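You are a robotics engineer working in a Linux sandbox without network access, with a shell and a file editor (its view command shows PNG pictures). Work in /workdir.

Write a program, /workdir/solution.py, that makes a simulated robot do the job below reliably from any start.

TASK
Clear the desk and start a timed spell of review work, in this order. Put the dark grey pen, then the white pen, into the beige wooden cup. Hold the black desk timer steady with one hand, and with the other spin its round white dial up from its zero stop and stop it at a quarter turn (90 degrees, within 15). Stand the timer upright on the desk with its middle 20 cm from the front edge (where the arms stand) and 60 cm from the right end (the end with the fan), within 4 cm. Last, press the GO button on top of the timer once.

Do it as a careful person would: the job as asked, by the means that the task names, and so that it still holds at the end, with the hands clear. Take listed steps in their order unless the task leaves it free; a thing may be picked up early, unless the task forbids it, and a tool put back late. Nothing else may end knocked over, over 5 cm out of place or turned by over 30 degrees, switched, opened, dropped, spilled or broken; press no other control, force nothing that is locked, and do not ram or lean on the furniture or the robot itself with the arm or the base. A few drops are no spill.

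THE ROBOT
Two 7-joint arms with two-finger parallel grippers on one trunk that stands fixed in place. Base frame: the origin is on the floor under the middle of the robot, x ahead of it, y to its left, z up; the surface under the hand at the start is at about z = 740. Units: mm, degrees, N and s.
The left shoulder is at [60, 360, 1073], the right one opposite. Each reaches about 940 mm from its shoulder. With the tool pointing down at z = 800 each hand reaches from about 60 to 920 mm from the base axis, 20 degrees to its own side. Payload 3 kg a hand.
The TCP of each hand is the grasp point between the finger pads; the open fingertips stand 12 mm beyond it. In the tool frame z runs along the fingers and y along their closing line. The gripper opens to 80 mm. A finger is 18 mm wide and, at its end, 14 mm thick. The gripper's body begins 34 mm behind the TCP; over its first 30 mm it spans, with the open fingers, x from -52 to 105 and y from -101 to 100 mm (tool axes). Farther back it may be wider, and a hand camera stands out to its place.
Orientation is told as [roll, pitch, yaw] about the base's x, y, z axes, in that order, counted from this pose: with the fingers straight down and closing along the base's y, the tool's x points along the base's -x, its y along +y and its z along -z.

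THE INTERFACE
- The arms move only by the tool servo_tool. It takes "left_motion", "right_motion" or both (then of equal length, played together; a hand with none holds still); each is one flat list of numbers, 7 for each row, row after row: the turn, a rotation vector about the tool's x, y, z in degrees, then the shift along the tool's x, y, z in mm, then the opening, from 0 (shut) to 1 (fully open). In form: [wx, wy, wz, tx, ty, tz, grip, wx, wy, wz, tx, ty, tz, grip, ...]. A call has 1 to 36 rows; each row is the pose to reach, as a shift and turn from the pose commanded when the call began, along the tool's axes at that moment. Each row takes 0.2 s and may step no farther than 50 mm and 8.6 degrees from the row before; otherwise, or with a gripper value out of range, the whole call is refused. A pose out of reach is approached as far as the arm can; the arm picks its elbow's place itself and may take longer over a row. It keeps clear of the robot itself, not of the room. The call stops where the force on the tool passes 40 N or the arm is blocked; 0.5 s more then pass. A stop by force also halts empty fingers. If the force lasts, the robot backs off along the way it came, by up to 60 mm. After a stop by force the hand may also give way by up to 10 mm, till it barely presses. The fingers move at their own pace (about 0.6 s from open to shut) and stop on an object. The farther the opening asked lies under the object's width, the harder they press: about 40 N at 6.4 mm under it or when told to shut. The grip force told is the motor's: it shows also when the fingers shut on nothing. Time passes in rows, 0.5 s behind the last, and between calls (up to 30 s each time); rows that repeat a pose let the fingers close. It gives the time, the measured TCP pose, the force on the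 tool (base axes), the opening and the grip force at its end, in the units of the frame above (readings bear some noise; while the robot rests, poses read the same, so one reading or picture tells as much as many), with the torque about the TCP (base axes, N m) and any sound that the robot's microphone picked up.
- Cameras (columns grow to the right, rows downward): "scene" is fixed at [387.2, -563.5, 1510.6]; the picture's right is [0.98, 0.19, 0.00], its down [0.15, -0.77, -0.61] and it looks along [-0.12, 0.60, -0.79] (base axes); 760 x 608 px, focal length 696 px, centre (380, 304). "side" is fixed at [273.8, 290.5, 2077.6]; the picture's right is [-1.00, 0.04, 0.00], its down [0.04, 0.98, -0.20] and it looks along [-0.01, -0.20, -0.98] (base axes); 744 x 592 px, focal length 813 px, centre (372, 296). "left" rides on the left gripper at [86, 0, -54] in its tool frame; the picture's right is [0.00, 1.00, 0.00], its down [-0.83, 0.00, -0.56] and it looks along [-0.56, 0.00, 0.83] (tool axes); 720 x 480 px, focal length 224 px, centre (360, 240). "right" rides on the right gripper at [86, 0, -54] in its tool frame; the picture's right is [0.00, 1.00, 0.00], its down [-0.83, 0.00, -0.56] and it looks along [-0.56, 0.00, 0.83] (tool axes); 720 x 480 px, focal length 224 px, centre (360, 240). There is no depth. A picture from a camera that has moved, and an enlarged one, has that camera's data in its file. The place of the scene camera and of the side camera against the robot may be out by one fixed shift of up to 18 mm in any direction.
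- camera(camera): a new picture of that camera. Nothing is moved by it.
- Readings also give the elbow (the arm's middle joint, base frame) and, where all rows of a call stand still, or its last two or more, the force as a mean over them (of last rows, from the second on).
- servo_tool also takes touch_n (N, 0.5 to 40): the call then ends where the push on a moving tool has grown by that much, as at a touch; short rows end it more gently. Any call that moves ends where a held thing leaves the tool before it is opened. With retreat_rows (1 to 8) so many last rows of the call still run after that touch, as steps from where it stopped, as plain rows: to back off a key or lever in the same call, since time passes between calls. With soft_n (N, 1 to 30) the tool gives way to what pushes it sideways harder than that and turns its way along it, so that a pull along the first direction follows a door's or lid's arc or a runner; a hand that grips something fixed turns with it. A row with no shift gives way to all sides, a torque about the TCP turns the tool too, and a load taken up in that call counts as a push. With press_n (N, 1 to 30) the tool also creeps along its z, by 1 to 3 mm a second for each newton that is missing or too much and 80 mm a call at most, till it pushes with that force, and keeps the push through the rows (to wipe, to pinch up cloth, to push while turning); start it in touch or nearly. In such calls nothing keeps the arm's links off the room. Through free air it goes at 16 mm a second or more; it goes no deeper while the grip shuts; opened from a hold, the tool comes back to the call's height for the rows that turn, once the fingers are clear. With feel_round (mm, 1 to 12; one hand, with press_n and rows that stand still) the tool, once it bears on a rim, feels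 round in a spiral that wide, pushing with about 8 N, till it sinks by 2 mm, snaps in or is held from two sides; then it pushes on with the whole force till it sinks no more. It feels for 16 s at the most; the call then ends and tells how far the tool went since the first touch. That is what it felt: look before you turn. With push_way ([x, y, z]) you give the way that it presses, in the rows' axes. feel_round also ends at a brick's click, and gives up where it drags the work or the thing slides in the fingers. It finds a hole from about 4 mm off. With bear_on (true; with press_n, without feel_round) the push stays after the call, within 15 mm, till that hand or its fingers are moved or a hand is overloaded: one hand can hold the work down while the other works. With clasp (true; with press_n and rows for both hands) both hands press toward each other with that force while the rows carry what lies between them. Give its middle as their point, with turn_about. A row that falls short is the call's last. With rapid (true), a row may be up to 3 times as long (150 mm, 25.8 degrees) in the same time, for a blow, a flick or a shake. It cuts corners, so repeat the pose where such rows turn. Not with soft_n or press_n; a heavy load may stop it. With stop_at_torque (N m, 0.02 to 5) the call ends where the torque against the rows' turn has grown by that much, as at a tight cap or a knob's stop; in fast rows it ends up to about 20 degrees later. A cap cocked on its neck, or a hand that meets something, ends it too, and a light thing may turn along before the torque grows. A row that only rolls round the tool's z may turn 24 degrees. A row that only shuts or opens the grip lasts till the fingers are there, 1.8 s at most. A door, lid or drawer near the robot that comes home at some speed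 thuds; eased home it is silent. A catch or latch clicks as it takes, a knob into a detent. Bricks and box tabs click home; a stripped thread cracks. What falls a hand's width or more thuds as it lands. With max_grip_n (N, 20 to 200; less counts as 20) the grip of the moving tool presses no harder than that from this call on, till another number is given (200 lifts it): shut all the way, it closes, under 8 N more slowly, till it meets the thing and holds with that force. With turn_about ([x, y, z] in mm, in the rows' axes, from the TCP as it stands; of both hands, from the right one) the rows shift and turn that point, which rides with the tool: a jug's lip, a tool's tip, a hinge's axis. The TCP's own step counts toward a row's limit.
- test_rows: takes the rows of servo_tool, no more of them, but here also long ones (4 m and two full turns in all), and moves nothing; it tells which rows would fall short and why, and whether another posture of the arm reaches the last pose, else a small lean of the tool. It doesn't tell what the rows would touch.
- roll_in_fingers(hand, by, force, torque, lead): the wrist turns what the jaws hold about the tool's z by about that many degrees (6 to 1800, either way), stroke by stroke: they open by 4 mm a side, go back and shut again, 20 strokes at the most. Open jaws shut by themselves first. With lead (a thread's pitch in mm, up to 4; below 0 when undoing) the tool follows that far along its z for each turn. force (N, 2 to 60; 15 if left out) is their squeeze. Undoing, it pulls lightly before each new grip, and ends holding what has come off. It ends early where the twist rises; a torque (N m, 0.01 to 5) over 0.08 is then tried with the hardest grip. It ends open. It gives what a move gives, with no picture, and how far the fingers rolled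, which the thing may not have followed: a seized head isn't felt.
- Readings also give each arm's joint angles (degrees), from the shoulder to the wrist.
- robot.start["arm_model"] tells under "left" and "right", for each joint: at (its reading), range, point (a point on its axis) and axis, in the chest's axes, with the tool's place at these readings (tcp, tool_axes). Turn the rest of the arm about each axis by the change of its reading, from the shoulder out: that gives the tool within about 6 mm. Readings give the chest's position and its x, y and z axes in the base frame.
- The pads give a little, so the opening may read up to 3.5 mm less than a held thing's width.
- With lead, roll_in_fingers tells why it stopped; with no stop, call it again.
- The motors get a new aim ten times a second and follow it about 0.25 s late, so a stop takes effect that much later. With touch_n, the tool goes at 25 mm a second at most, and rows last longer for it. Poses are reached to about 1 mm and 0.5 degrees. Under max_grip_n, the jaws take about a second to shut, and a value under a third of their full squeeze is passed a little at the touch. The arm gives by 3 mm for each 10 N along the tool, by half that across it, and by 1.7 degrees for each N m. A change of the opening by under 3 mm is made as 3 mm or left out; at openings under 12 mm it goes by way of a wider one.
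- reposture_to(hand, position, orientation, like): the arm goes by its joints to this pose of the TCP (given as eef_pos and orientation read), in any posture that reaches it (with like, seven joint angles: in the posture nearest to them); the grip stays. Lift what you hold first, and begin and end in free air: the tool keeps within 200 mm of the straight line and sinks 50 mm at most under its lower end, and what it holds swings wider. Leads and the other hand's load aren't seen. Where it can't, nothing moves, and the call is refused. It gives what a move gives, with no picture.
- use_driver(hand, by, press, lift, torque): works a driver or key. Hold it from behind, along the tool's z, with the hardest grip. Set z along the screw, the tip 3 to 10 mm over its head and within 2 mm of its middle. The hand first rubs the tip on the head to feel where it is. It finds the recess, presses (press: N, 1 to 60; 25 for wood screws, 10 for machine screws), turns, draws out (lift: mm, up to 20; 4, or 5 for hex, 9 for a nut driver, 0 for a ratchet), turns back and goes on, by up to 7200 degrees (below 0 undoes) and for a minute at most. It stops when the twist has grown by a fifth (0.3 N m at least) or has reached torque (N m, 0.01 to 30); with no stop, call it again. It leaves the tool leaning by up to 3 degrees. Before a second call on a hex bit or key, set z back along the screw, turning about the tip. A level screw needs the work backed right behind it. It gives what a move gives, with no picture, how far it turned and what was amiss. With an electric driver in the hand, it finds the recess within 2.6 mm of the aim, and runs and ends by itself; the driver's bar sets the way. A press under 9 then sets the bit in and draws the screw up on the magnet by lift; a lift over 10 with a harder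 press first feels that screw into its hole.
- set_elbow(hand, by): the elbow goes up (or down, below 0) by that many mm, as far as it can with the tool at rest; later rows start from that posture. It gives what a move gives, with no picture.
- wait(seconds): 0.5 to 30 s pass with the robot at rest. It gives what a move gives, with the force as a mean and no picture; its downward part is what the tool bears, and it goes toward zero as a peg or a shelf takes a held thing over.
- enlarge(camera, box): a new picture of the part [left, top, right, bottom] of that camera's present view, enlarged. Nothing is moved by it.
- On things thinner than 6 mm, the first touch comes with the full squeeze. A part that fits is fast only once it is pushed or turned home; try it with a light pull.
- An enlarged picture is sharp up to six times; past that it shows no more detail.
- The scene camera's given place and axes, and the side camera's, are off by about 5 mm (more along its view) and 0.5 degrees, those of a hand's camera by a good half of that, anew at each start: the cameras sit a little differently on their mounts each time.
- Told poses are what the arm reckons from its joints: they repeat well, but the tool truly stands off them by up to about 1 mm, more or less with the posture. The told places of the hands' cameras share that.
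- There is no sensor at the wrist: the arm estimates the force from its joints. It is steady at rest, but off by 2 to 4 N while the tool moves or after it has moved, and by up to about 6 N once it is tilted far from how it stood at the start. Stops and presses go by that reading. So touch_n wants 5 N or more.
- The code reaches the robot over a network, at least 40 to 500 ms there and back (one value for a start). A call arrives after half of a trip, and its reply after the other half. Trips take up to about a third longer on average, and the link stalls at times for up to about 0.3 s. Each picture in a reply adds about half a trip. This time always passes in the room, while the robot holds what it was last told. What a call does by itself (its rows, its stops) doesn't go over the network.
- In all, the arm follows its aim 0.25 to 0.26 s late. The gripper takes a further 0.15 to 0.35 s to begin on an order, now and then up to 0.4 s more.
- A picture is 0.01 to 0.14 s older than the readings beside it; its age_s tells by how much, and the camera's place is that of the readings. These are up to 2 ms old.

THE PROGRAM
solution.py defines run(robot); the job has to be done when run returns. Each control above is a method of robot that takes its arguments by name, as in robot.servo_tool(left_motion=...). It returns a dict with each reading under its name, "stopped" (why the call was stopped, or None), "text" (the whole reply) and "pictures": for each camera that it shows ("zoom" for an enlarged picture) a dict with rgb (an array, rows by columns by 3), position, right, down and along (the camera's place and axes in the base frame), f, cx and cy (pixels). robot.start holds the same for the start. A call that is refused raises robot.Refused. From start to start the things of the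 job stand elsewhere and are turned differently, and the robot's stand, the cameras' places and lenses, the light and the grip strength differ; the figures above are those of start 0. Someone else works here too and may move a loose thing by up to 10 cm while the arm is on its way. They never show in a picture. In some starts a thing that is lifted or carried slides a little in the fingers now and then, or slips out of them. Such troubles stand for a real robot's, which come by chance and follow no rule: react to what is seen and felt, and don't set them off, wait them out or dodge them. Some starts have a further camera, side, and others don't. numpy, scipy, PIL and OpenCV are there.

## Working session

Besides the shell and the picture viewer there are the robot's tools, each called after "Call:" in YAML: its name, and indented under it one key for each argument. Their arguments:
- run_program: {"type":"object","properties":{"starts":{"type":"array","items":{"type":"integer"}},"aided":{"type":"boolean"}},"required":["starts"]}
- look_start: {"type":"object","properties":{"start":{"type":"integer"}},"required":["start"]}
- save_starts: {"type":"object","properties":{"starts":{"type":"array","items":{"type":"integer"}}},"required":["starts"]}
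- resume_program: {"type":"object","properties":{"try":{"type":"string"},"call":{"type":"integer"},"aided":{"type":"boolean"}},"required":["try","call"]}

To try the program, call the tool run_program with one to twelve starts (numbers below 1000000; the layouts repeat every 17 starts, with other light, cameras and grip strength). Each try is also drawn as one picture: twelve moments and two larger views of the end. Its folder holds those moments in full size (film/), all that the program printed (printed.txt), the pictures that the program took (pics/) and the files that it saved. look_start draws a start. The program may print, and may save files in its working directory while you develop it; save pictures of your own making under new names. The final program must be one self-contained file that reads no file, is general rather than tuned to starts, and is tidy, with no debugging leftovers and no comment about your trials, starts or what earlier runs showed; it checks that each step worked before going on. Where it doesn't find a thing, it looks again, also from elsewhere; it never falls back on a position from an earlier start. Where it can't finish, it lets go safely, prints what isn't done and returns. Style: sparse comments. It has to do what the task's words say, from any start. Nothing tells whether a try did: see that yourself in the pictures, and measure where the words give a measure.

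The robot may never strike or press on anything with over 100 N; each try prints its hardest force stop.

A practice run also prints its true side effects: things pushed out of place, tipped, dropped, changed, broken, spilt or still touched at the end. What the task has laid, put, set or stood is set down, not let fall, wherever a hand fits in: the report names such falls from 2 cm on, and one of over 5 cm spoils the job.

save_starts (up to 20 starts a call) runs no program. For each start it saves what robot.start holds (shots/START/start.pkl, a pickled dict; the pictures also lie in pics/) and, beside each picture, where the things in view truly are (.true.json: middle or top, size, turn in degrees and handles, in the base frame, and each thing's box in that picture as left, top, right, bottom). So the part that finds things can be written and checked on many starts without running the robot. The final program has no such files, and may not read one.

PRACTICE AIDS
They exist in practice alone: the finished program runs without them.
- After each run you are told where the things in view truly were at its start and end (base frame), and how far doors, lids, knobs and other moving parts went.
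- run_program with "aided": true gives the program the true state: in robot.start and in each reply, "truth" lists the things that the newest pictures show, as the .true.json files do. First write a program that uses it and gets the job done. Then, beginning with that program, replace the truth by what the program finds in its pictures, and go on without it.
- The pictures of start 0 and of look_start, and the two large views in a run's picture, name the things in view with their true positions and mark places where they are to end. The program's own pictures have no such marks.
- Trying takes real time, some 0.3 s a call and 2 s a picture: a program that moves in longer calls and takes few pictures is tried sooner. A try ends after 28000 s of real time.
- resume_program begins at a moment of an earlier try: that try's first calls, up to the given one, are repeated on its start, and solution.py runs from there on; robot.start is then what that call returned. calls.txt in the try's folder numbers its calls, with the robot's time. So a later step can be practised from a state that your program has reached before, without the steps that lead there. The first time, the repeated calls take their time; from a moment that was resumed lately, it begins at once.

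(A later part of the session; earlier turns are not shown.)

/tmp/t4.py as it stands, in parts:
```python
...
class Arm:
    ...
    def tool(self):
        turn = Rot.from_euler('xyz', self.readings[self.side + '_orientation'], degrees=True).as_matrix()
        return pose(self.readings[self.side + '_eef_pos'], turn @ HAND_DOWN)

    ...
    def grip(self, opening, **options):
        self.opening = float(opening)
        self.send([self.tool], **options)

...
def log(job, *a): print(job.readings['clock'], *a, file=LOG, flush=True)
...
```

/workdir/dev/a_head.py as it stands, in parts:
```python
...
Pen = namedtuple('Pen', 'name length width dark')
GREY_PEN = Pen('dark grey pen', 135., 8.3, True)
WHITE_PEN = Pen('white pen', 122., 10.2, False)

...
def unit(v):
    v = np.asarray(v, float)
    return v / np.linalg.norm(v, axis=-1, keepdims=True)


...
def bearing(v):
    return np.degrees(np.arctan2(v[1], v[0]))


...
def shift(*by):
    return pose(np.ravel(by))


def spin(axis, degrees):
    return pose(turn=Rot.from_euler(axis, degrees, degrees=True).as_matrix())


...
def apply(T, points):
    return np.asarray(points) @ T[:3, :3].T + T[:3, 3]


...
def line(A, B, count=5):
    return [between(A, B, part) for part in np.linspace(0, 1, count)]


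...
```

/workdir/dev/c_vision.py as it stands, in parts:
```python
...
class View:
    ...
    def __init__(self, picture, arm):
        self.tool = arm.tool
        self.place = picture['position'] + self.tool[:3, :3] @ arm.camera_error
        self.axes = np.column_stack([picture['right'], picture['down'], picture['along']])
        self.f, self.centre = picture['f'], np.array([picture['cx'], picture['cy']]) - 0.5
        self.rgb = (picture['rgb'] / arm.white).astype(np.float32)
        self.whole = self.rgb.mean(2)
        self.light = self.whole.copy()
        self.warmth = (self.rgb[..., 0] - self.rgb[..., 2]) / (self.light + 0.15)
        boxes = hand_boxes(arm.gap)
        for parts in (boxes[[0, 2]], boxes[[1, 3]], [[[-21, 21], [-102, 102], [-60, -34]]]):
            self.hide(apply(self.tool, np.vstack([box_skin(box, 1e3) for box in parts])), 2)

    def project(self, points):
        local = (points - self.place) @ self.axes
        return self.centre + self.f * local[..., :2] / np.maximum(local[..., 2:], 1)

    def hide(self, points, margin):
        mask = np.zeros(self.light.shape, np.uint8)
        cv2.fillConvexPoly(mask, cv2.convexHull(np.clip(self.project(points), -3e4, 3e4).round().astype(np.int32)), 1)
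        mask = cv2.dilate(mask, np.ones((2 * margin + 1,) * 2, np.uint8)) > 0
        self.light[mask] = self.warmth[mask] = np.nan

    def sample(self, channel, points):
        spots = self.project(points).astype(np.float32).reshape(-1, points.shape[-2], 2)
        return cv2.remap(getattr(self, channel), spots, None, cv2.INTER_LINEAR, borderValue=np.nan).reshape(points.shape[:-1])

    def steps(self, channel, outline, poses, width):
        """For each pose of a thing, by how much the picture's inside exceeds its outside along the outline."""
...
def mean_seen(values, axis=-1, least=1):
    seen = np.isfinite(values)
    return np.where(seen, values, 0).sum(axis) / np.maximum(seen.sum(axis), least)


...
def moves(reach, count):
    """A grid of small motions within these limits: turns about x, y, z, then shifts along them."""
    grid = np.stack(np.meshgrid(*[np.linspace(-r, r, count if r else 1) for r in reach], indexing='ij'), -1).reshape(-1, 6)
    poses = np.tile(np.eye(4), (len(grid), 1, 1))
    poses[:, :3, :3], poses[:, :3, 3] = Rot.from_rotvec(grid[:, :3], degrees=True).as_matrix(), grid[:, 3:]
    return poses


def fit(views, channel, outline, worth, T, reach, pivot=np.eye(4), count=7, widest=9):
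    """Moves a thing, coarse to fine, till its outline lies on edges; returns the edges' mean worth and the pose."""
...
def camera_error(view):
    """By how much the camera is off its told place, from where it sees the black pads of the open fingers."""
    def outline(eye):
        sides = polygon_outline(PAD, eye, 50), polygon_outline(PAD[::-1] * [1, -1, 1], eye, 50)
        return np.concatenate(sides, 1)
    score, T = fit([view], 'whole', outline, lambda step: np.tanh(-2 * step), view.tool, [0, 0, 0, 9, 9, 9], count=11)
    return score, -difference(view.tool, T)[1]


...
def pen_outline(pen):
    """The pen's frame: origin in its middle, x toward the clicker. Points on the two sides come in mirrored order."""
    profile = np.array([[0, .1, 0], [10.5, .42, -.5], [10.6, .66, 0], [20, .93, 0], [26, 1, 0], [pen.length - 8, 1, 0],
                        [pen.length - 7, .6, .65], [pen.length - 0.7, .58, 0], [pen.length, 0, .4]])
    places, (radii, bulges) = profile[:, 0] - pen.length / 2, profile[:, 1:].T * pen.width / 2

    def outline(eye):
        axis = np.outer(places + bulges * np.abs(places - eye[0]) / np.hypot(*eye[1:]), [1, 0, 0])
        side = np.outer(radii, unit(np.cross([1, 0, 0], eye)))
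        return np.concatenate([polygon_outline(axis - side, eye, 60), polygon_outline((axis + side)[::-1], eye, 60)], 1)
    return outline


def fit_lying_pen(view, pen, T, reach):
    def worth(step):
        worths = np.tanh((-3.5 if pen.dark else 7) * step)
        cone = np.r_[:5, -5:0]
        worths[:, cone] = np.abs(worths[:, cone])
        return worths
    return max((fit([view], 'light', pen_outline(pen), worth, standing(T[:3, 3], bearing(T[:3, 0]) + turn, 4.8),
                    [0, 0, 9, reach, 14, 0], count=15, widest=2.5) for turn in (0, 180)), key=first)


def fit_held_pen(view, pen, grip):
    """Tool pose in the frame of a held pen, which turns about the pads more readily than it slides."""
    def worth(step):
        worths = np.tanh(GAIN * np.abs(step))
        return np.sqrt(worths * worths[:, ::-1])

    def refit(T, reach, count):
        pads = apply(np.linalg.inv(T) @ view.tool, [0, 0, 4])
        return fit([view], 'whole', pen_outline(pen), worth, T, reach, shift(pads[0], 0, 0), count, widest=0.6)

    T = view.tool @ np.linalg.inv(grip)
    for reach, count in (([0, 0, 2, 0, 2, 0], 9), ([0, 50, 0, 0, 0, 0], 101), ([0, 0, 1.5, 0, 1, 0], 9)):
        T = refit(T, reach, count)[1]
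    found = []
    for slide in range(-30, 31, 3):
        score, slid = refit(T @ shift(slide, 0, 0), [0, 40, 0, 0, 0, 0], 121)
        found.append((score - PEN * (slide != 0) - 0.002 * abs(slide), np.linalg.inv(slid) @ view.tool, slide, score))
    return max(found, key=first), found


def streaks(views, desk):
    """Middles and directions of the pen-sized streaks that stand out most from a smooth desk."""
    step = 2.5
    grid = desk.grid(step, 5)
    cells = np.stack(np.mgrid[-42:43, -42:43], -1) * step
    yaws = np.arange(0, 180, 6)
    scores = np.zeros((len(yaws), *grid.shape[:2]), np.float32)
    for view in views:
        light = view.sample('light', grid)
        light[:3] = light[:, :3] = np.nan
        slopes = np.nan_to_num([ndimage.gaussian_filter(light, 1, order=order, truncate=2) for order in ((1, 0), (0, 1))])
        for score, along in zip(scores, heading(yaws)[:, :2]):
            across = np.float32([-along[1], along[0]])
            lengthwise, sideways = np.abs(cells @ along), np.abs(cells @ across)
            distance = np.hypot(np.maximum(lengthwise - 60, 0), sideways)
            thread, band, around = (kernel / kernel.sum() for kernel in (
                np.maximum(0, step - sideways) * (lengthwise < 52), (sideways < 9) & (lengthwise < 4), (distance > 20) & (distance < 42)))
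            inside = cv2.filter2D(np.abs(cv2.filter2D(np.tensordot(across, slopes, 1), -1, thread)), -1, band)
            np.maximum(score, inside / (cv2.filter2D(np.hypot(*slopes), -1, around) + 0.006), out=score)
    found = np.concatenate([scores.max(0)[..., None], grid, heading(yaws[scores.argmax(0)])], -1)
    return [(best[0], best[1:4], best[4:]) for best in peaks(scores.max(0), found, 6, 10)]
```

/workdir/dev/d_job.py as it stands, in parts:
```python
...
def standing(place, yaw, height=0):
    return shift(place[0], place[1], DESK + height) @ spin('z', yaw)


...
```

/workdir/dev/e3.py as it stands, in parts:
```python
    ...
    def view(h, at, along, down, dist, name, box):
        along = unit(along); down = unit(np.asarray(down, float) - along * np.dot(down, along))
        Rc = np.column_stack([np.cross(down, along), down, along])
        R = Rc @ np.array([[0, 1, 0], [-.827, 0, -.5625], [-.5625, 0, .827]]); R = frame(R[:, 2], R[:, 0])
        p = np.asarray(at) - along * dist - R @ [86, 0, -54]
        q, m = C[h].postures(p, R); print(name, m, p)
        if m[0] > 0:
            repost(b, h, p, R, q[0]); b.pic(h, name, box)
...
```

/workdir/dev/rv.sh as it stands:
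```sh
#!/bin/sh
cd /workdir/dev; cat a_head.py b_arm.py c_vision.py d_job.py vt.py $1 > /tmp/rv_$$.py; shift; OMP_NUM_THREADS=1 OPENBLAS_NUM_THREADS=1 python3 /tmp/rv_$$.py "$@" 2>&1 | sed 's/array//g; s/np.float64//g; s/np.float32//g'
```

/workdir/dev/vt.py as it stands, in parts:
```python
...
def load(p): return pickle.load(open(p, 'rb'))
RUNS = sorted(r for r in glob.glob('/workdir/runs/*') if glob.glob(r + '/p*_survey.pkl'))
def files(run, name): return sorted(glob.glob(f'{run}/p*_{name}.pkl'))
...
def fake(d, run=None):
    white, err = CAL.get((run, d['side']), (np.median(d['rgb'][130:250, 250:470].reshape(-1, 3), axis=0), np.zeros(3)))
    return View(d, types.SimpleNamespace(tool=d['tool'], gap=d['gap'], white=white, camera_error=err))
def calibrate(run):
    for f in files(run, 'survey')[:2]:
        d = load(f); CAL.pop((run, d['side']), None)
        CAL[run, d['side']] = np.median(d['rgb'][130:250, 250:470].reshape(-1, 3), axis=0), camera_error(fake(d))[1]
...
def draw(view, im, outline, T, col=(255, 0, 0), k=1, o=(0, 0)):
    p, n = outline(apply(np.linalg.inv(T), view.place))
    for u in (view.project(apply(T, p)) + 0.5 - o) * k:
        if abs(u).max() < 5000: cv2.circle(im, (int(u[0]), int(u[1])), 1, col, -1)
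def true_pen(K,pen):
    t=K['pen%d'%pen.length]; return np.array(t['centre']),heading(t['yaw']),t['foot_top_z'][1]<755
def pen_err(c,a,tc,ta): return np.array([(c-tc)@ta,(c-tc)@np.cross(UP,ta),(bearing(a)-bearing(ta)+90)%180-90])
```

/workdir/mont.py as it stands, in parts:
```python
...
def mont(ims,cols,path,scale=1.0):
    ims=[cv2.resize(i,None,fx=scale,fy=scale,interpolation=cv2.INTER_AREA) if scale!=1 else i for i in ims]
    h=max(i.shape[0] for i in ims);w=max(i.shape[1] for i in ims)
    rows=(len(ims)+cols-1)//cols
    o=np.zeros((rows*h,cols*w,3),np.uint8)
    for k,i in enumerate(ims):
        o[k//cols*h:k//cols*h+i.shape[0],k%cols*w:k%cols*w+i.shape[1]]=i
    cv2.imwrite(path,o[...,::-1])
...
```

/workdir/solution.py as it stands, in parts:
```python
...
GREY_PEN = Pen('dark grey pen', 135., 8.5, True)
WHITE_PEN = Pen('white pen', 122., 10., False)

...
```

```bash
cd /workdir; python3 - <<'E'
s=open('dev/c_vision.py').read()
s=s.replace('''        self.whole = self.rgb.mean(2)
        self.light = self.whole.copy()
''','''        self.light = self.rgb.mean(2)
        self.tone = np.log(self.light + 0.1)
        self.whole = self.tone.copy()
''').replace("self.light[mask] = self.warmth[mask] = np.nan","self.light[mask] = self.tone[mask] = self.warmth[mask] = np.nan")
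s=s.replace("lambda step: np.tanh(-2 * step), view.tool","lambda step: np.tanh(-step), view.tool")
i=s.index('def fit_lying_pen'); j=s.index('def streaks')
s=s[:i]+'''def fit_lying_pen(view, pen, T, reach):
    def worth(step):
        worths = np.tanh((-2 if pen.dark else 7) * step)
        cone = np.r_[:5, -5:0]
        worths[:, cone] = np.abs(worths[:, cone])
        return worths
    return max((fit([view], 'tone', pen_outline(pen), worth, standing(T[:3, 3], bearing(T[:3, 0]) + turn, 4.8),
                    [0, 0, 9, reach, 14, 0], count=15, widest=2.5) for turn in (0, 180)), key=first)


def fit_held_pen(view, pen, grip):
    """Tool pose in the frame of a held pen, which turns about the pads more readily than it slides."""
    def worth(step):
        worths = np.tanh(GAIN * np.abs(step))
        return np.sqrt(worths * worths[:, ::-1])

    T, outline = view.tool @ np.linalg.inv(grip), pen_outline(pen)
    pads = shift(apply(grip, [0, 0, 4])[0], 0, 0)
    slides, turns = [a.ravel() for a in np.meshgrid(np.arange(-24, 25, 3), np.arange(-50, 50, 0.7))]
    options = np.array([pads @ spin('y', turn) @ np.linalg.inv(pads) @ shift(slide, 0, 0) for slide, turn in zip(slides, turns)])
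    best = T
    for _ in range(2):
        aligned = fit([view], 'whole', outline, worth, best, [0, 0, 1.5, 0, 1.5, 0], count=11, widest=0)[1]
        poses = aligned @ np.linalg.inv(best) @ T @ options
        T = aligned @ np.linalg.inv(best) @ T
        worths = mean_seen(worth(view.steps('whole', outline(apply(np.linalg.inv(best), view.place)), poses, 0)), least=120)
        ends = view.project(poses[:, None, :3, 3] + poses[:, None, :3, 0] * [[pen.length / 2], [-pen.length / 2]])
        scores = (worths - BASE) * np.abs(np.diff(np.clip(ends[..., 1], 0, 400))[:, 0]) / 280 - PEN * (slides != 0) - 0.001 * np.abs(slides)
        k = np.argmax(scores)
        best = poses[k]
    return worths[k], np.linalg.inv(best) @ view.tool, slides[k], turns[k]


'''+s[j:]
open('dev/c_vision.py','w').write(s)
E
cat > dev/v8.py <<'E'
GAIN,BASE,PEN=map(float,sys.argv[1:4]); R=[]; S=[]; ims=[]; rng=np.random.default_rng(1)
for run in RUNS:
    calibrate(run); grip=None
    for f in sorted(glob.glob(run+'/p*.pkl')):
        if 'penhover' in f: grip=None
        if 'heldpen' not in f: continue
        d=load(f)
        if d['extra'] is None: continue
        v=fake(d,run); pen=GREY_PEN if d['extra'][0]==135 else WHITE_PEN; was=d['extra'][1]
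        c,a,ly=true_pen(d['truth'],pen); tc=apply(np.linalg.inv(d['tool']),c); bad=False
        if grip is None:
            s,T=fit_lying_pen(v,pen,standing(c,bearing(a)),8); grip=np.linalg.inv(T)@v.tool; c0=tc; e0=pen_err(T[:3,3],T[:3,0],c,a)
            if s<.5 or abs(e0[0])>4: print(f[14:],'LYING',round(float(s),2),e0); bad=True
        t0=time.time(); s,g,sl,tu=fit_held_pen(v,pen,grip); t1=time.time()
        way=np.sign(-grip[0,3]); tip=lambda g:apply(np.linalg.inv(g),[way*pen.length/2,0,0])
        err=np.linalg.inv(g)[:3,3]-np.linalg.inv(grip)[:3,3]-(tc-c0)
        row=[s*100,*err,sl,tu,np.linalg.norm(tip(g)-tip(grip))]; R.append(row)
        if np.hypot(err[0],err[2])>3.2 or bad:
            print(f[14:],pen.length,np.array(row),'true',tc-c0)
            im=cv2.resize(d['rgb'][20:410,330:390],None,fx=2,fy=2,interpolation=cv2.INTER_CUBIC); draw(v,im,pen_outline(pen),v.tool@np.linalg.inv(g),k=2,o=(330,20)); ims.append(im)
R=np.array(R); print(len(R),'min',R.min(0),'med',np.median(R,0),'max',R.max(0),R.std(0),t1-t0)
if len(sys.argv)>4: mont(ims[:24],12,'/workdir/v/s.png')
E
sh dev/rv.sh v8.py 5 .35 .02 > /tmp/o5 2>&1 & sh dev/rv.sh v8.py 10 .45 .02 1; wait; tail -1 /tmp/o5; wc -l /tmp/o5
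```

```text
008_start0/p05_heldpen.pkl LYING 0.34 [4.8 0.2 1.7]
008_start0/p05_heldpen.pkl 135.0 [91.5  0.1 -0.3 -0.3  0.   0.4  1.1] true [0. 0. 0.]
008_start4/p05_heldpen.pkl LYING 0.47 [ 0.8 -1.2  0. ]
008_start4/p05_heldpen.pkl 135.0 [89.6 -0.1  0.6  0.2  0.   0.4  1.2] true [0. 0. 0.]
008_start5/p16_heldpen.pkl 122.0 [ 91.3   3.3   1.7   2.   -6.  -29.   48.6] true [-11.5   0.2  14.7]
008_start5/p17_heldpen.pkl 122.0 [ 96.7   3.6   1.2   1.2  -6.  -27.6  46.4] true [-11.1   0.9  15. ]
009_start5/p19_heldpen.pkl 122.0 [75.7 -1.6 -1.3 -5.3  3.   8.8 14.1] true [0.8 1.  0.1]
009_start6/p21_heldpen.pkl LYING 0.98 [ 5.   0.8 -0.4]
009_start6/p21_heldpen.pkl 122.0 [96.8  0.1  0.  -0.2  0.  -0.3  0.6] true [0. 0. 0.]
009_start6/p22_heldpen.pkl 122.0 [70.  -4.3  0.6  0.3 -3.   3.9  7.3] true [ 0.5 -0.3  0.1]
009_start8/p11_heldpen.pkl LYING 0.44 [-9.1  8.7 -0.2]
009_start8/p11_heldpen.pkl 135.0 [79.6  6.9  0.1  5.9 -9.  -2.4 10. ] true [0. 0. 0.]
009_start8/p12_heldpen.pkl 135.0 [ 53.6 -17.   -0.7 -17.6  21.   41.7  65.6] true [-0.1 -1.1  0.2]
009_start8/p13_heldpen.pkl 135.0 [ 44.3  -0.9   1.4 -14.5   6.   24.9  41.5] true [-1.1 -1.1  1.3]
009_start8/p14_heldpen.pkl 135.0 [42.2 -1.3  1.6  3.   0.  -8.7 14.9] true [-1.3 -0.8  0.9]
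010_start10/p07_heldpen.pkl 135.0 [ 86.7  -1.   -2.   12.2  -6.  -15.   28.7] true [-0.6 -0.2 -0.3]
010_start10/p08_heldpen.pkl 135.0 [96.7 -0.1 -2.2 -4.9  3.   8.1 15.1] true [-0.3 -0.8 -0.9]
010_start22/p08_heldpen.pkl 135.0 [96.8  1.8 -0.  -4.2  0.   6.7 12.3] true [0.2 0.3 0.2]
010_start25/p07_heldpen.pkl 135.0 [ 83.2 -20.   -2.   16.6   0.   40.3  73.9] true [-0.9 -1.1  1. ]
010_start9/p08_heldpen.pkl 135.0 [95.9 -0.6  0.3 -6.1 -3.   1.8  4.7] true [-2.6 -0.9  5.7]
013_start12/p07_heldpen.pkl 135.0 [ 73.1 -15.7   3.4 -22.  -21.  -35.3  62.5] true [ 0.  -0.3 -0. ]
013_start12/p08_heldpen.pkl 135.0 [ 81.5 -16.3   3.9  16.2   0.   32.6  60.8] true [-0.1 -0.4 -0.2]
013_start13/p05_heldpen.pkl LYING 0.36 [-9.3 -8.2  0.3]
013_start13/p05_heldpen.pkl 135.0 [68.2  0.1 -0.3 -0.2  0.   0.4  1. ] true [0. 0. 0.]
013_start13/p06_heldpen.pkl 135.0 [ 43.2 -15.5   1.   26.4 -12.  -43.   78.3] true [ 0.5  0.4 -0.1]
013_start13/p07_heldpen.pkl 135.0 [ 49.8   4.5   1.5 -15.8   0.   27.   46.6] true [-0.2  0.1  1.4]
013_start13/p08_heldpen.pkl 135.0 [ 55.9  15.   -0.    3.3 -15.    3.9  16.7] true [-0.6  0.2  1.3]
013_start13/p17_heldpen.pkl LYING 0.95 [4.2 0.2 0.4]
013_start13/p17_heldpen.pkl 122.0 [94.7  0.1  0.  -0.2  0.  -0.3  0.6] true [0. 0. 0.]
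013_start14/p08_heldpen.pkl 135.0 [90.5  0.7 -1.9 -3.5  0.  -3.8  7.5] true [0.7 1.  0.9]
013_start14/p20_heldpen.pkl 122.0 [81.5  1.4  1.7 -3.7  0.   2.5  4.4] true [-0.7 -0.2  2.4]
013_start14/p23_heldpen.pkl 122.0 [88.9  0.8 -0.2 -3.3  0.  -1.   1.9] true [-1.1 -0.4  3.8]
013_start14/p24_heldpen.pkl 122.0 [83.4  1.7  2.1 -3.9  0.   1.1  2.5] true [-1.4 -0.   3.3]
013_start14/p25_heldpen.pkl 122.0 [84.2  0.9  1.4 -3.9  0.  -0.3  1.6] true [-1.  -0.2  4.1]
013_start15/p24_heldpen.pkl 122.0 [93.  -1.  -0.  -4.7 -3.  -5.2  9.2] true [-0.3 -0.9  0.6]
013_start16/p25_heldpen.pkl 122.0 [ 75.5   8.   -3.3   9.6 -12.   -8.7  19.7] true [0.7 1.  0.5]
147 min [ 42.2 -20.   -3.7 -22.  -21.  -43.    0.5] med [93.5  0.1  0.  -0.2  0.  -0.3  1.9] max [99.7 15.   3.9 26.4 21.  41.7 78.3] [11.9  3.6  1.2  4.6  3.4  9.2 14.5] 0.0974431037902832
147 min [ 28.  -20.5  -3.7 -31.8 -15.  -43.7   0.5] med [85.6  0.1  0.  -0.2  0.   0.4  2. ] max [98.9 15.2  4.4 23.7 24.  41.  75.1] [17.   3.8  1.2  5.7  3.7  9.2 14.5] 0.10430908203125
44 /tmp/o5
```

View /workdir/v/s.png

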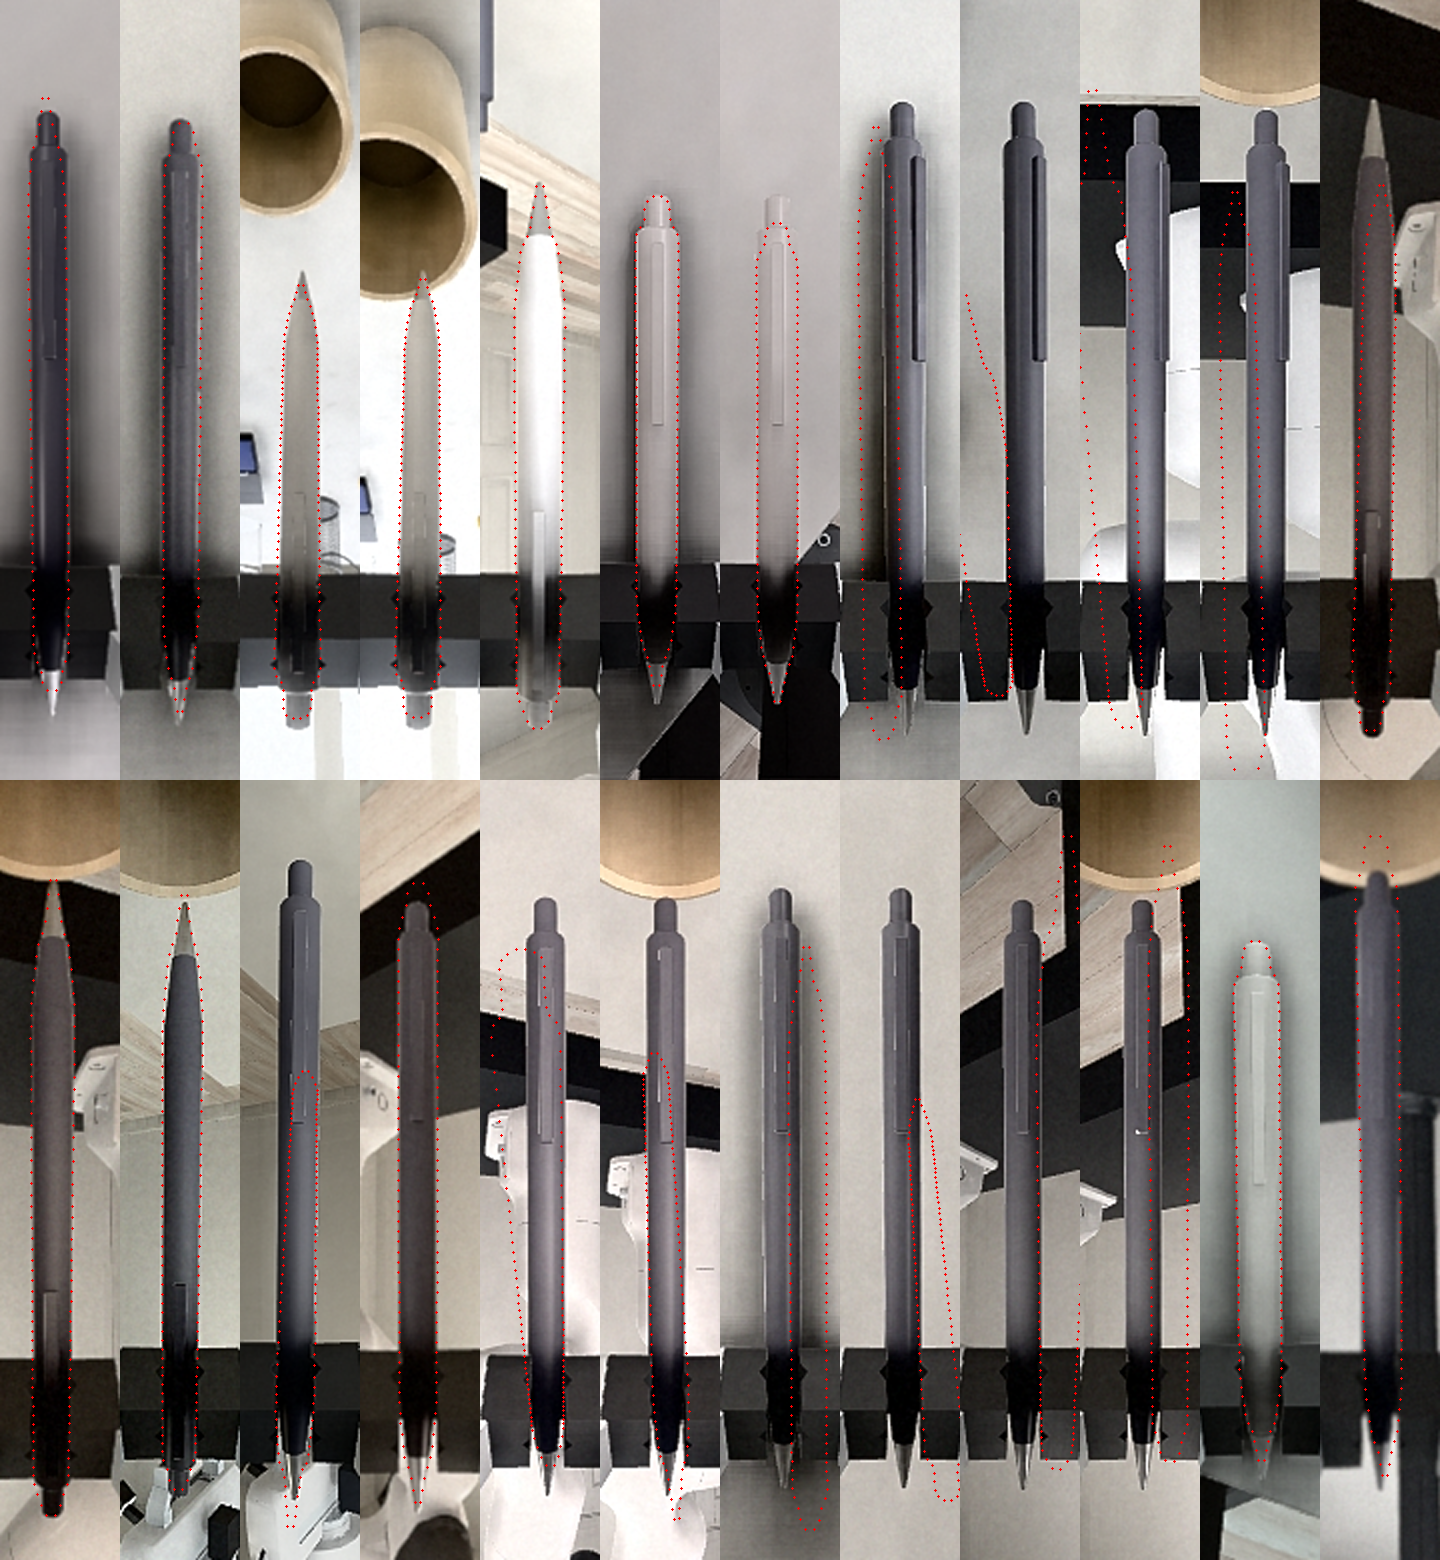

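```bash
cd /workdir; cat > dev/v9.py <<'E'
ims=[]
for name,k in (('010_start10',1),('009_start8',4),('013_start12',1),('008_start5',6),('013_start12',5),('013_start16',9)):
    run='/workdir/runs/'+name; calibrate(run); fs=files(run,'heldpen'); d=load(fs[min(k,len(fs)-1)]); v=fake(d,run); was=d['extra'][1]; L=d['extra'][0]
    ax=unit(was[0]-was[1]); c=was.mean(0)*[1,0,1]
    g=apply(v.tool,c+np.arange(-72,72,.1)[None,:,None]*ax+np.arange(-9,9,.1)[:,None,None]*[0,1,0])
    m=np.clip(v.sample('rgb',g) if 0 else cv2.remap(d['rgb'],v.project(g).astype(np.float32),None,cv2.INTER_CUBIC),0,255).copy()
    for x in range(-70,71,10): cv2.line(m,(720+x*10,0),(720+x*10,14),(255,0,0),1); cv2.putText(m,str(x),(722+x*10,24),0,.4,(255,0,0))
    for y in range(-8,9,2):
        for x in range(20,1440,100): m[90+y*10,x-3:x+3]=(255,0,0)
    ims.append(m); print(name,L)
mont(ims,1,'/workdir/v/s.png')
E
sh dev/rv.sh v9.py
```

```text
010_start10 135.0
009_start8 135.0
013_start12 135.0
008_start5 122.0
013_start12 122.0
013_start16 122.0
```

View /workdir/v/s.png

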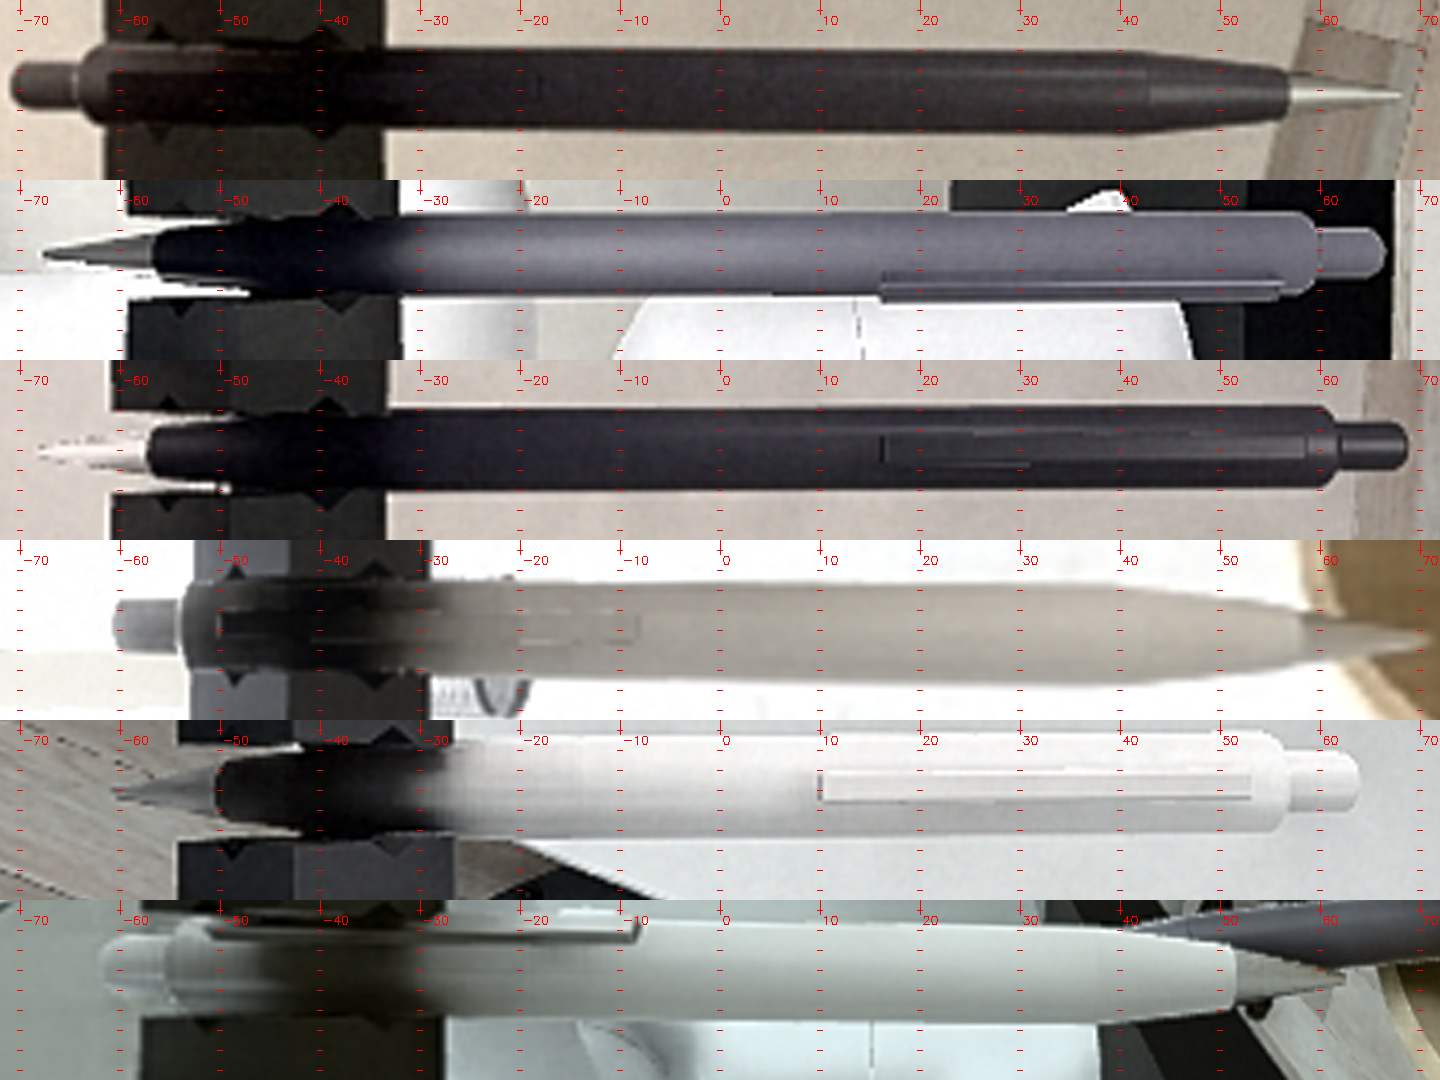

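```bash
cd /workdir; cat > dev/v10.py <<'E'
P0=PAD.copy()
for name in ('009_start8','013_start12','013_start16'):
    run='/workdir/runs/'+name; calibrate(run); PAD=P0; out=[]
    for f in sorted(glob.glob(run+'/p*.pkl'))[:34]:
        d=load(f)
        if d['f']>230: continue
        PAD=P0+[0,d['gap']/2-40,0]; s,e=camera_error(fake(d,run)); PAD=P0
        out.append('%s%s g%.0f %.1f %s'%(f.split('_')[-1][:5],d['side'][0],d['gap'],s,e))
    print(name,*out[:26:2],sep=' | ')
E
sh dev/rv.sh v10.py
```

```text
009_start8 | survel g80 0.7 [-0.  0. -0.] | penhol g28 0.8 [ 1.6  0.5 -0.9] | heldpl g7 0.7 [ 4.2  0.4 -2.6] | survel g80 0.7 [ 0.3  0.1 -0.5] | penhor g28 0.9 [ 1.8  1.5 -1.5] | heldpr g7 0.6 [ 5.8  1.7 -2.9] | heldpr g7 0.8 [ 4.5  1.4 -2.8] | cupchr g7 0.8 [ 4.3  1.3 -2.3] | cupchr g7 0.8 [ 4.4  1.4 -2.6] | surver g80 0.7 [-0.6 -0.   0.4] | penhor g28 0.9 [2.6 0.  0.4] | heldpr g9 0.8 [ 4.1 -0.1 -1.2] | heldpr g8 0.8 [ 4.   0.6 -2. ]
013_start12 | survel g80 0.7 [-0.  0.  0.] | penhol g28 0.9 [ 2.5 -0.2 -1.9] | heldpl g7 0.7 [ 3.7  0.5 -2.6] | heldpl g7 0.8 [ 5.  -3.2 -2.9] | cupchl g7 0.8 [ 5.3 -3.5 -3. ] | cupchl g7 0.8 [ 5.1 -3.2 -3.3] | surver g80 0.7 [ 0.4  0.2 -0.1] | penhor g28 0.8 [ 0.6  2.2 -1.4] | heldpr g8 0.8 [ 1.4  1.9 -2.1] | heldpr g8 0.8 [ 1.3  1.4 -1.3] | cupchr g8 0.8 [ 1.4  1.4 -1.6] | survel g80 0.7 [ 0.6 -0.3 -0.1] | timerl g76 0.9 [ 0.1 -1.1 -1.2]
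013_start16 | survel g80 0.7 [ 0. -0. -0.] | penhol g28 0.9 [-0.1  0.5 -1.8] | heldpl g7 0.7 [ 2.1  0.2 -2.5] | heldpl g7 0.8 [ 3.   2.3 -1.8] | cupchl g7 0.8 [ 3.   2.4 -2.3] | cupchl g7 0.8 [ 3.   2.4 -2.4] | surver g80 0.6 [ 0.4 -0.2 -0. ] | penhor g28 0.7 [ 3.1  0.6 -1.4] | heldpr g9 0.7 [ 5.   0.6 -3.2] | surver g80 0.6 [ 0.4 -0.  -0.4] | penhol g28 0.8 [ 1.4 -0.  -0.6] | heldpl g9 0.7 [ 2.4 -0.5 -1.4] | heldpl g9 0.8 [ 3.   2.1 -2.7]
```

```bash
cd /workdir; python3 - <<'E'
s=open('dev/a_head.py').read()
s=s.replace("135., 8.3, True","135., 8., True").replace("122., 10.2, False","122., 10., False")
open('dev/a_head.py','w').write(s)
s=open('dev/c_vision.py').read()
s=s.replace('''[[0, .1, 0], [10.5, .42, -.5], [10.6, .66, 0], [20, .93, 0], [26, 1, 0], [pen.length - 8, 1, 0],
                        [pen.length - 7, .6, .65], [pen.length - 0.7, .58, 0], [pen.length, 0, .4]]''','''[[0, .06, 0], [11, .56, 0], [25.5, 1, 0], [pen.length - 9.5, 1, .3], [pen.length - 7.5, .6, .6],
                        [pen.length - 1.2, .6, .2], [pen.length, 0, .4]]''')
i=s.index('def fit_lying_pen'); j=s.index('def streaks')
s=s[:i]+'''def fit_lying_pen(view, pen, T, reach):
    def worth(step):
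        worths = np.tanh((-2 if pen.dark else 7) * step)
        cone = np.r_[:5, -5:0]
        worths[:, cone] = np.abs(worths[:, cone])
        return worths
    return max((fit([view], 'tone', pen_outline(pen), worth, standing(T[:3, 3], bearing(T[:3, 0]) + turn, pen.width / 2),
                    reach, count=15, widest=2) for turn in (0, 180)), key=first)


def fit_held_pen(view, pen, grip):
    """Tool pose in the frame of a held pen, which turns about the pads more readily than it slides."""
    def worth(step):
        worths = np.tanh(GAIN * np.abs(step))
        return np.sqrt(worths * worths[:, ::-1])

    best = T = view.tool @ np.linalg.inv(grip)
    outline = pen_outline(pen)
    pads = shift(apply(grip, [0, 0, 4])[0], 0, 0)
    slides, turns = [a.ravel() for a in np.meshgrid(np.arange(-24, 25, 3), np.arange(-50, 50, 0.7))]
    options = np.array([pads @ spin('y', turn) @ np.linalg.inv(pads) @ shift(slide, 0, 0) for slide, turn in zip(slides, turns)])
    for _ in range(2):
        aligned = max((fit([view], 'whole', pen_outline(pen._replace(width=pen.width * k)), worth, best, [0, 0, 3.5, 0, 4.5, 0], count=25, widest=0)
                       for k in (0.8, 0.9, 1, 1.1)), key=first)[1]
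        T = aligned @ np.linalg.inv(best) @ T
        poses = T @ options
        worths = np.max([mean_seen(worth(view.steps('whole', pen_outline(pen._replace(width=pen.width * k))(apply(np.linalg.inv(best), view.place)), poses, 0)), least=120) for k in KS], 0)
        ends = view.project(poses[:, None, :3, 3] + poses[:, None, :3, 0] * [[pen.length / 2], [-pen.length / 2]])
        scores = (worths - BASE) * np.abs(np.diff(np.clip(ends[..., 1], 0, 400))[:, 0]) / 280 - PEN * (slides != 0) - 0.001 * np.abs(slides)
        k = np.argmax(scores)
        best = poses[k]
    return worths[k], np.linalg.inv(best) @ view.tool, slides[k], turns[k]


'''+s[j:]
open('dev/c_vision.py','w').write(s)
s=open('dev/v8.py').read()
s=s.replace("standing(c,bearing(a)),8)","standing(apply(v.tool,tc*[1,0,1]),bearing(a)),[0,0,3,8,3,0])").replace("R=[];","KS=eval(sys.argv[4]); R=[];").replace("len(sys.argv)>4","len(sys.argv)>5").replace("if np.hypot(err[0],err[2])>3.2 or bad:","if np.hypot(err[0],err[2])>3.6:")
open('dev/v8.py','w').write(s)
E
sh dev/rv.sh v8.py 6 .35 .02 '[1]' > /tmp/o5 2>&1 & sh dev/rv.sh v8.py 6 .35 .02 '[.93,1,1.07]' 1; wait; tail -1 /tmp/o5; wc -l /tmp/o5
```

```text
008_start0/p22_heldpen.pkl 122.0 [62.4  0.6  2.6 -3.8  0.  -6.6 10.8] true [ 0.4 -0.9  0.2]
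008_start4/p05_heldpen.pkl 135.0 [95.1 -3.4 -0.  -6.6 -6.  -6.6 13.5] true [0. 0. 0.]
008_start5/p05_heldpen.pkl 135.0 [95.  -3.   0.1 -7.7  6.   9.5 17.9] true [0. 0. 0.]
008_start5/p15_heldpen.pkl 122.0 [ 68.6   3.6  -0.9  -2.1  -3.  -25.5  42. ] true [-11.6   0.9  15.1]
008_start5/p16_heldpen.pkl 122.0 [ 91.    4.5   1.8  -2.5  -3.  -23.4  38.7] true [-11.5   0.2  14.7]
008_start5/p17_heldpen.pkl 122.0 [ 92.6   4.1   1.2  -2.7  -3.  -23.4  38.7] true [-11.1   0.9  15. ]
009_start5/p07_heldpen.pkl 135.0 [95.5 -0.4 -2.3 -3.9  0.   3.9  7.4] true [1.6 0.1 1.6]
009_start5/p08_heldpen.pkl 135.0 [97.8  0.2 -1.9 -4.9  0.   5.3  9.8] true [ 1.4 -0.3  1.9]
009_start5/p18_heldpen.pkl 122.0 [76.  -1.2 -1.1 -3.4  3.   3.9  6.9] true [-0.5  0.7  0.2]
009_start6/p10_heldpen.pkl 135.0 [98.3 -2.5  0.6 -6.6 -6.  -7.3 14.9] true [-0.6 -0.  -0.5]
009_start6/p21_heldpen.pkl LYING 0.96 [ 5.   0.8 -0.3]
009_start6/p22_heldpen.pkl 122.0 [59.4 -6.5  0.6 -8.3 -9.  -8.  15.9] true [ 0.5 -0.3  0.1]
009_start6/p23_heldpen.pkl 122.0 [92.9 -3.2  2.7 -3.7 -3.  -0.3  3.4] true [ 0.7 -0.7  2. ]
010_start10/p08_heldpen.pkl 135.0 [ 95.2  -1.7  -2.2 -10.1   6.   15.8  28.7] true [-0.3 -0.8 -0.9]
010_start11/p10_heldpen.pkl 135.0 [96.5 -3.4  0.  -6.5 -6.  -6.6 13.5] true [0. 0. 0.]
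010_start11/p13_heldpen.pkl 135.0 [98.8  0.5 -0.3 -3.8  0.  -3.8  7.2] true [0.8 0.1 1.4]
010_start22/p05_heldpen.pkl 135.0 [97.4 -3.9 -0.  -5.5  6.   4.6 10.4] true [0. 0. 0.]
010_start22/p06_heldpen.pkl 135.0 [97.9 -3.5 -0.3 -5.8  6.   6.  12.6] true [-0.   0.1 -0.5]
010_start9/p06_heldpen.pkl 135.0 [99.2 -3.6  0.2 -5.7 -6.  -5.2 11.4] true [-0.1 -0.1 -0.3]
010_start9/p07_heldpen.pkl 135.0 [96.4 -1.7  0.2 -4.5 -3.   4.6  9.4] true [-2.6 -0.9  5.7]
010_start9/p08_heldpen.pkl 135.0 [97.3 -1.7  0.2 -4.5 -3.   4.6  9.4] true [-2.6 -0.9  5.7]
010_start9/p09_heldpen.pkl 135.0 [94.9 -3.2  0.1 -7.7 -6.   2.5  7.8] true [-2.8 -0.6  6.1]
010_start9/p10_heldpen.pkl 135.0 [95.  -3.  -1.  -6.8 -6.   2.5  7.9] true [-3.   0.   5.2]
013_start12/p18_heldpen.pkl 122.0 [81.6 -1.8 -0.3 -3.6 -3.  -3.8  7.1] true [ 0.3 -0.2  0.1]
013_start13/p07_heldpen.pkl 135.0 [97.1 -4.   0.7 -6.2 -6.  -3.1  8.4] true [-0.2  0.1  1.4]
013_start13/p17_heldpen.pkl LYING 0.95 [4.6 0.1 0.4]
013_start14/p08_heldpen.pkl 135.0 [91.3 -2.9 -1.8 -3.1 -3.  -1.   3.8] true [0.7 1.  0.9]
013_start14/p17_heldpen.pkl LYING 0.87 [ 9.6  0.2 -0.1]
013_start14/p23_heldpen.pkl 122.0 [73.9  1.4 -0.2 -4.4  0.  -1.7  2.6] true [-1.1 -0.4  3.8]
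013_start14/p25_heldpen.pkl 122.0 [73.3  1.1  1.7 -4.2  0.  -0.3  1.3] true [-1.  -0.2  4.1]
013_start16/p05_heldpen.pkl LYING 0.7 [ 4.8  0.5 -0.7]
013_start16/p23_heldpen.pkl LYING 0.83 [ 9.6  1.1 -0.6]
013_start16/p25_heldpen.pkl 122.0 [76.2  8.  -3.8  9.6 12.  10.2 21. ] true [0.7 1.  0.5]
013_start16/p26_heldpen.pkl 122.0 [76.3  7.2 -3.6  9.8 12.  11.6 22.7] true [1.  1.3 1.2]
013_start23/p07_heldpen.pkl 135.0 [ 99.   -7.1   0.5 -15.8 -12.  -16.4  32.3] true [ 0.  -0.9  1.4]
013_start23/p20_heldpen.pkl 122.0 [87.  -1.  -1.1 -4.3  3.   1.8  4.4] true [-1.1 -0.2  1.8]
147 min [ 50.3  -7.1  -3.8 -15.8 -12.  -25.5   0.5] med [92.9  0.1  0.1 -0.6  0.  -0.3  3. ] max [99.7  8.   4.5  9.8 12.  15.8 42. ] [11.8  1.8  1.3  2.8  2.7  4.9  7.2] 0.25617504119873047
147 min [ 50.3  -6.6  -3.8 -10.1  -9.  -25.5   0.5] med [90.7  0.1  0.  -0.7  0.  -0.3  3.1] max [99.7  4.2  4.6  6.   6.  15.8 42. ] [11.6  1.6  1.3  2.7  2.4  4.8  6.9] 0.16842317581176758
36 /tmp/o5
```

```bash
cd /workdir; python3 - <<'E'
s=open('dev/c_vision.py').read()
i=s.index('def fit_held_pen'); j=s.index('def streaks')
s=s[:i]+'''def fit_held_pen(view, pen, grip):
    """Tool pose in the frame of a held pen, which turns about the pads more readily than it slides."""
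    slope = np.abs(ndimage.gaussian_filter(np.log(view.rgb + 0.1), (1.5, 0.7, 0), order=(0, 1, 0))).max(2)
    view.crest = slope / (ndimage.maximum_filter1d(slope, 7) + EPS)

    def agreement(poses, T, girth=1.):
        points = pen_outline(pen._replace(width=pen.width * girth))(apply(np.linalg.inv(T), view.place))[0]
        crests = view.sample('crest', points @ poses[:, :3, :3].transpose(0, 2, 1) + poses[:, None, :3, 3])
        return mean_seen(crests * crests[:, ::-1], least=len(points))

    best = T = view.tool @ np.linalg.inv(grip)
    pads = shift(apply(grip, [0, 0, 4])[0], 0, 0)
    slides, turns = [a.ravel() for a in np.meshgrid(np.arange(-24, 25, 3), np.arange(-50, 50, 0.7))]
    options = np.array([pads @ spin('y', turn) @ np.linalg.inv(pads) @ shift(slide, 0, 0) for slide, turn in zip(slides, turns)])
    for reach in (1, 0.3):
        poses = best @ moves([0, 0, 3.5 * reach, 0, 4.5 * reach, 0], 31)
        aligned = poses[np.max([agreement(poses, best, girth) for girth in (0.85, 0.92, 1, 1.08)], 0).argmax()]
        T = aligned @ np.linalg.inv(best) @ T
        poses = T @ options
        worths = np.max([agreement(poses, aligned, k) for k in KS], 0)
        ends = view.project(poses[:, None, :3, 3] + poses[:, None, :3, 0] * [[pen.length / 2], [-pen.length / 2]])
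        scores = (worths - BASE) * np.abs(np.diff(np.clip(ends[..., 1], 0, 400))[:, 0]) / 280 - PEN * (slides != 0) - 0.001 * np.abs(slides)
        k = np.argmax(scores)
        best = poses[k]
    return worths[k], np.linalg.inv(best) @ view.tool, slides[k], turns[k]


'''+s[j:]
s=s.replace('''    return max((fit([view], 'tone', pen_outline(pen), worth, standing(T[:3, 3], bearing(T[:3, 0]) + turn, pen.width / 2),
                    reach, count=15, widest=2) for turn in (0, 180)), key=first)''','''    return max((fit([view], 'tone', pen_outline(pen), worth, standing(T[:3, 3], bearing(T[:3, 0]) + turn, pen.width / 2),
                    reach, count=15, widest=2) for turn in turns), key=first)''').replace("def fit_lying_pen(view, pen, T, reach):","def fit_lying_pen(view, pen, T, reach, turns=(0, 180)):")
open('dev/c_vision.py','w').write(s)
s=open('dev/v8.py').read()
s=s.replace("[0,0,3,8,3,0])","[0,0,3,8,3,0],[0])").replace("GAIN,BASE","EPS,BASE")
open('dev/v8.py','w').write(s)
E
(for p in "0.005 .3 .02 [1]" "0.015 .3 .03 [1]" "0.005 .45 .03 [1]"; do echo $p; sh dev/rv.sh v8.py $p | grep -v LYING | awk 'END{print NR, $0}'; done) > /tmp/o5 2>&1 & for p in "0.005 .3 .02 [.95,1,1.05]" "0.015 .4 .03 [.95,1,1.05]" ; do echo $p; sh dev/rv.sh v8.py $p | grep -v LYING| awk 'END{print NR, $0}'; done; wait; cat /tmp/o5
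```

```text
0.005 .3 .02 [.95,1,1.05]
57 147 min [ 41.7  -5.3  -3.8 -12.9 -15.  -24.8   0.5] med [65.9  0.1  0.1 -1.   0.  -0.3  4.5] max [81.8  7.2  4.5 18.3  3.   8.8 40.1] [8.  2.  1.4 3.4 2.7 5.  6.9] 0.16472411155700684
0.015 .4 .03 [.95,1,1.05]
42 147 min [ 32.8  -5.3  -3.8 -14.1  -9.  -24.1   0.5] med [59.2  0.1  0.1 -0.9  0.  -0.3  3.5] max [78.1  4.6  4.5  6.   3.  11.6 39.8] [9.4 1.8 1.3 3.  2.4 4.6 6.4] 0.1515047550201416
0.005 .3 .02 [1]
56 147 min [ 44.1  -8.5  -3.8 -12.1 -18.  -27.6   0.5] med [63.6  0.1  0.1 -1.3  0.  -1.   5.3] max [81.8  6.8  4.5 23.6 15.  12.3 46.4] [7.9 2.3 1.4 4.  3.4 5.7 8.1] 0.1240084171295166
0.015 .3 .03 [1]
49 147 min [ 32.8  -5.6  -3.8 -11.4  -9.  -27.6   0.5] med [57.   0.1  0.1 -1.2  0.  -0.3  5. ] max [78.1  4.6  4.5  5.7  6.   8.1 46.4] [9.5 1.9 1.3 2.9 2.6 5.2 7.1] 0.12734675407409668
0.005 .45 .03 [1]
53 147 min [ 30.   -5.3  -3.8 -28.6  -9.  -29.    0.5] med [63.6  0.1  0.1 -1.2  0.  -1.   5.3] max [81.8  6.7  4.5 16.  15.  49.4 79.8] [8.3 2.1 1.4 4.  3.  6.9 9.8] 0.12061190605163574
```

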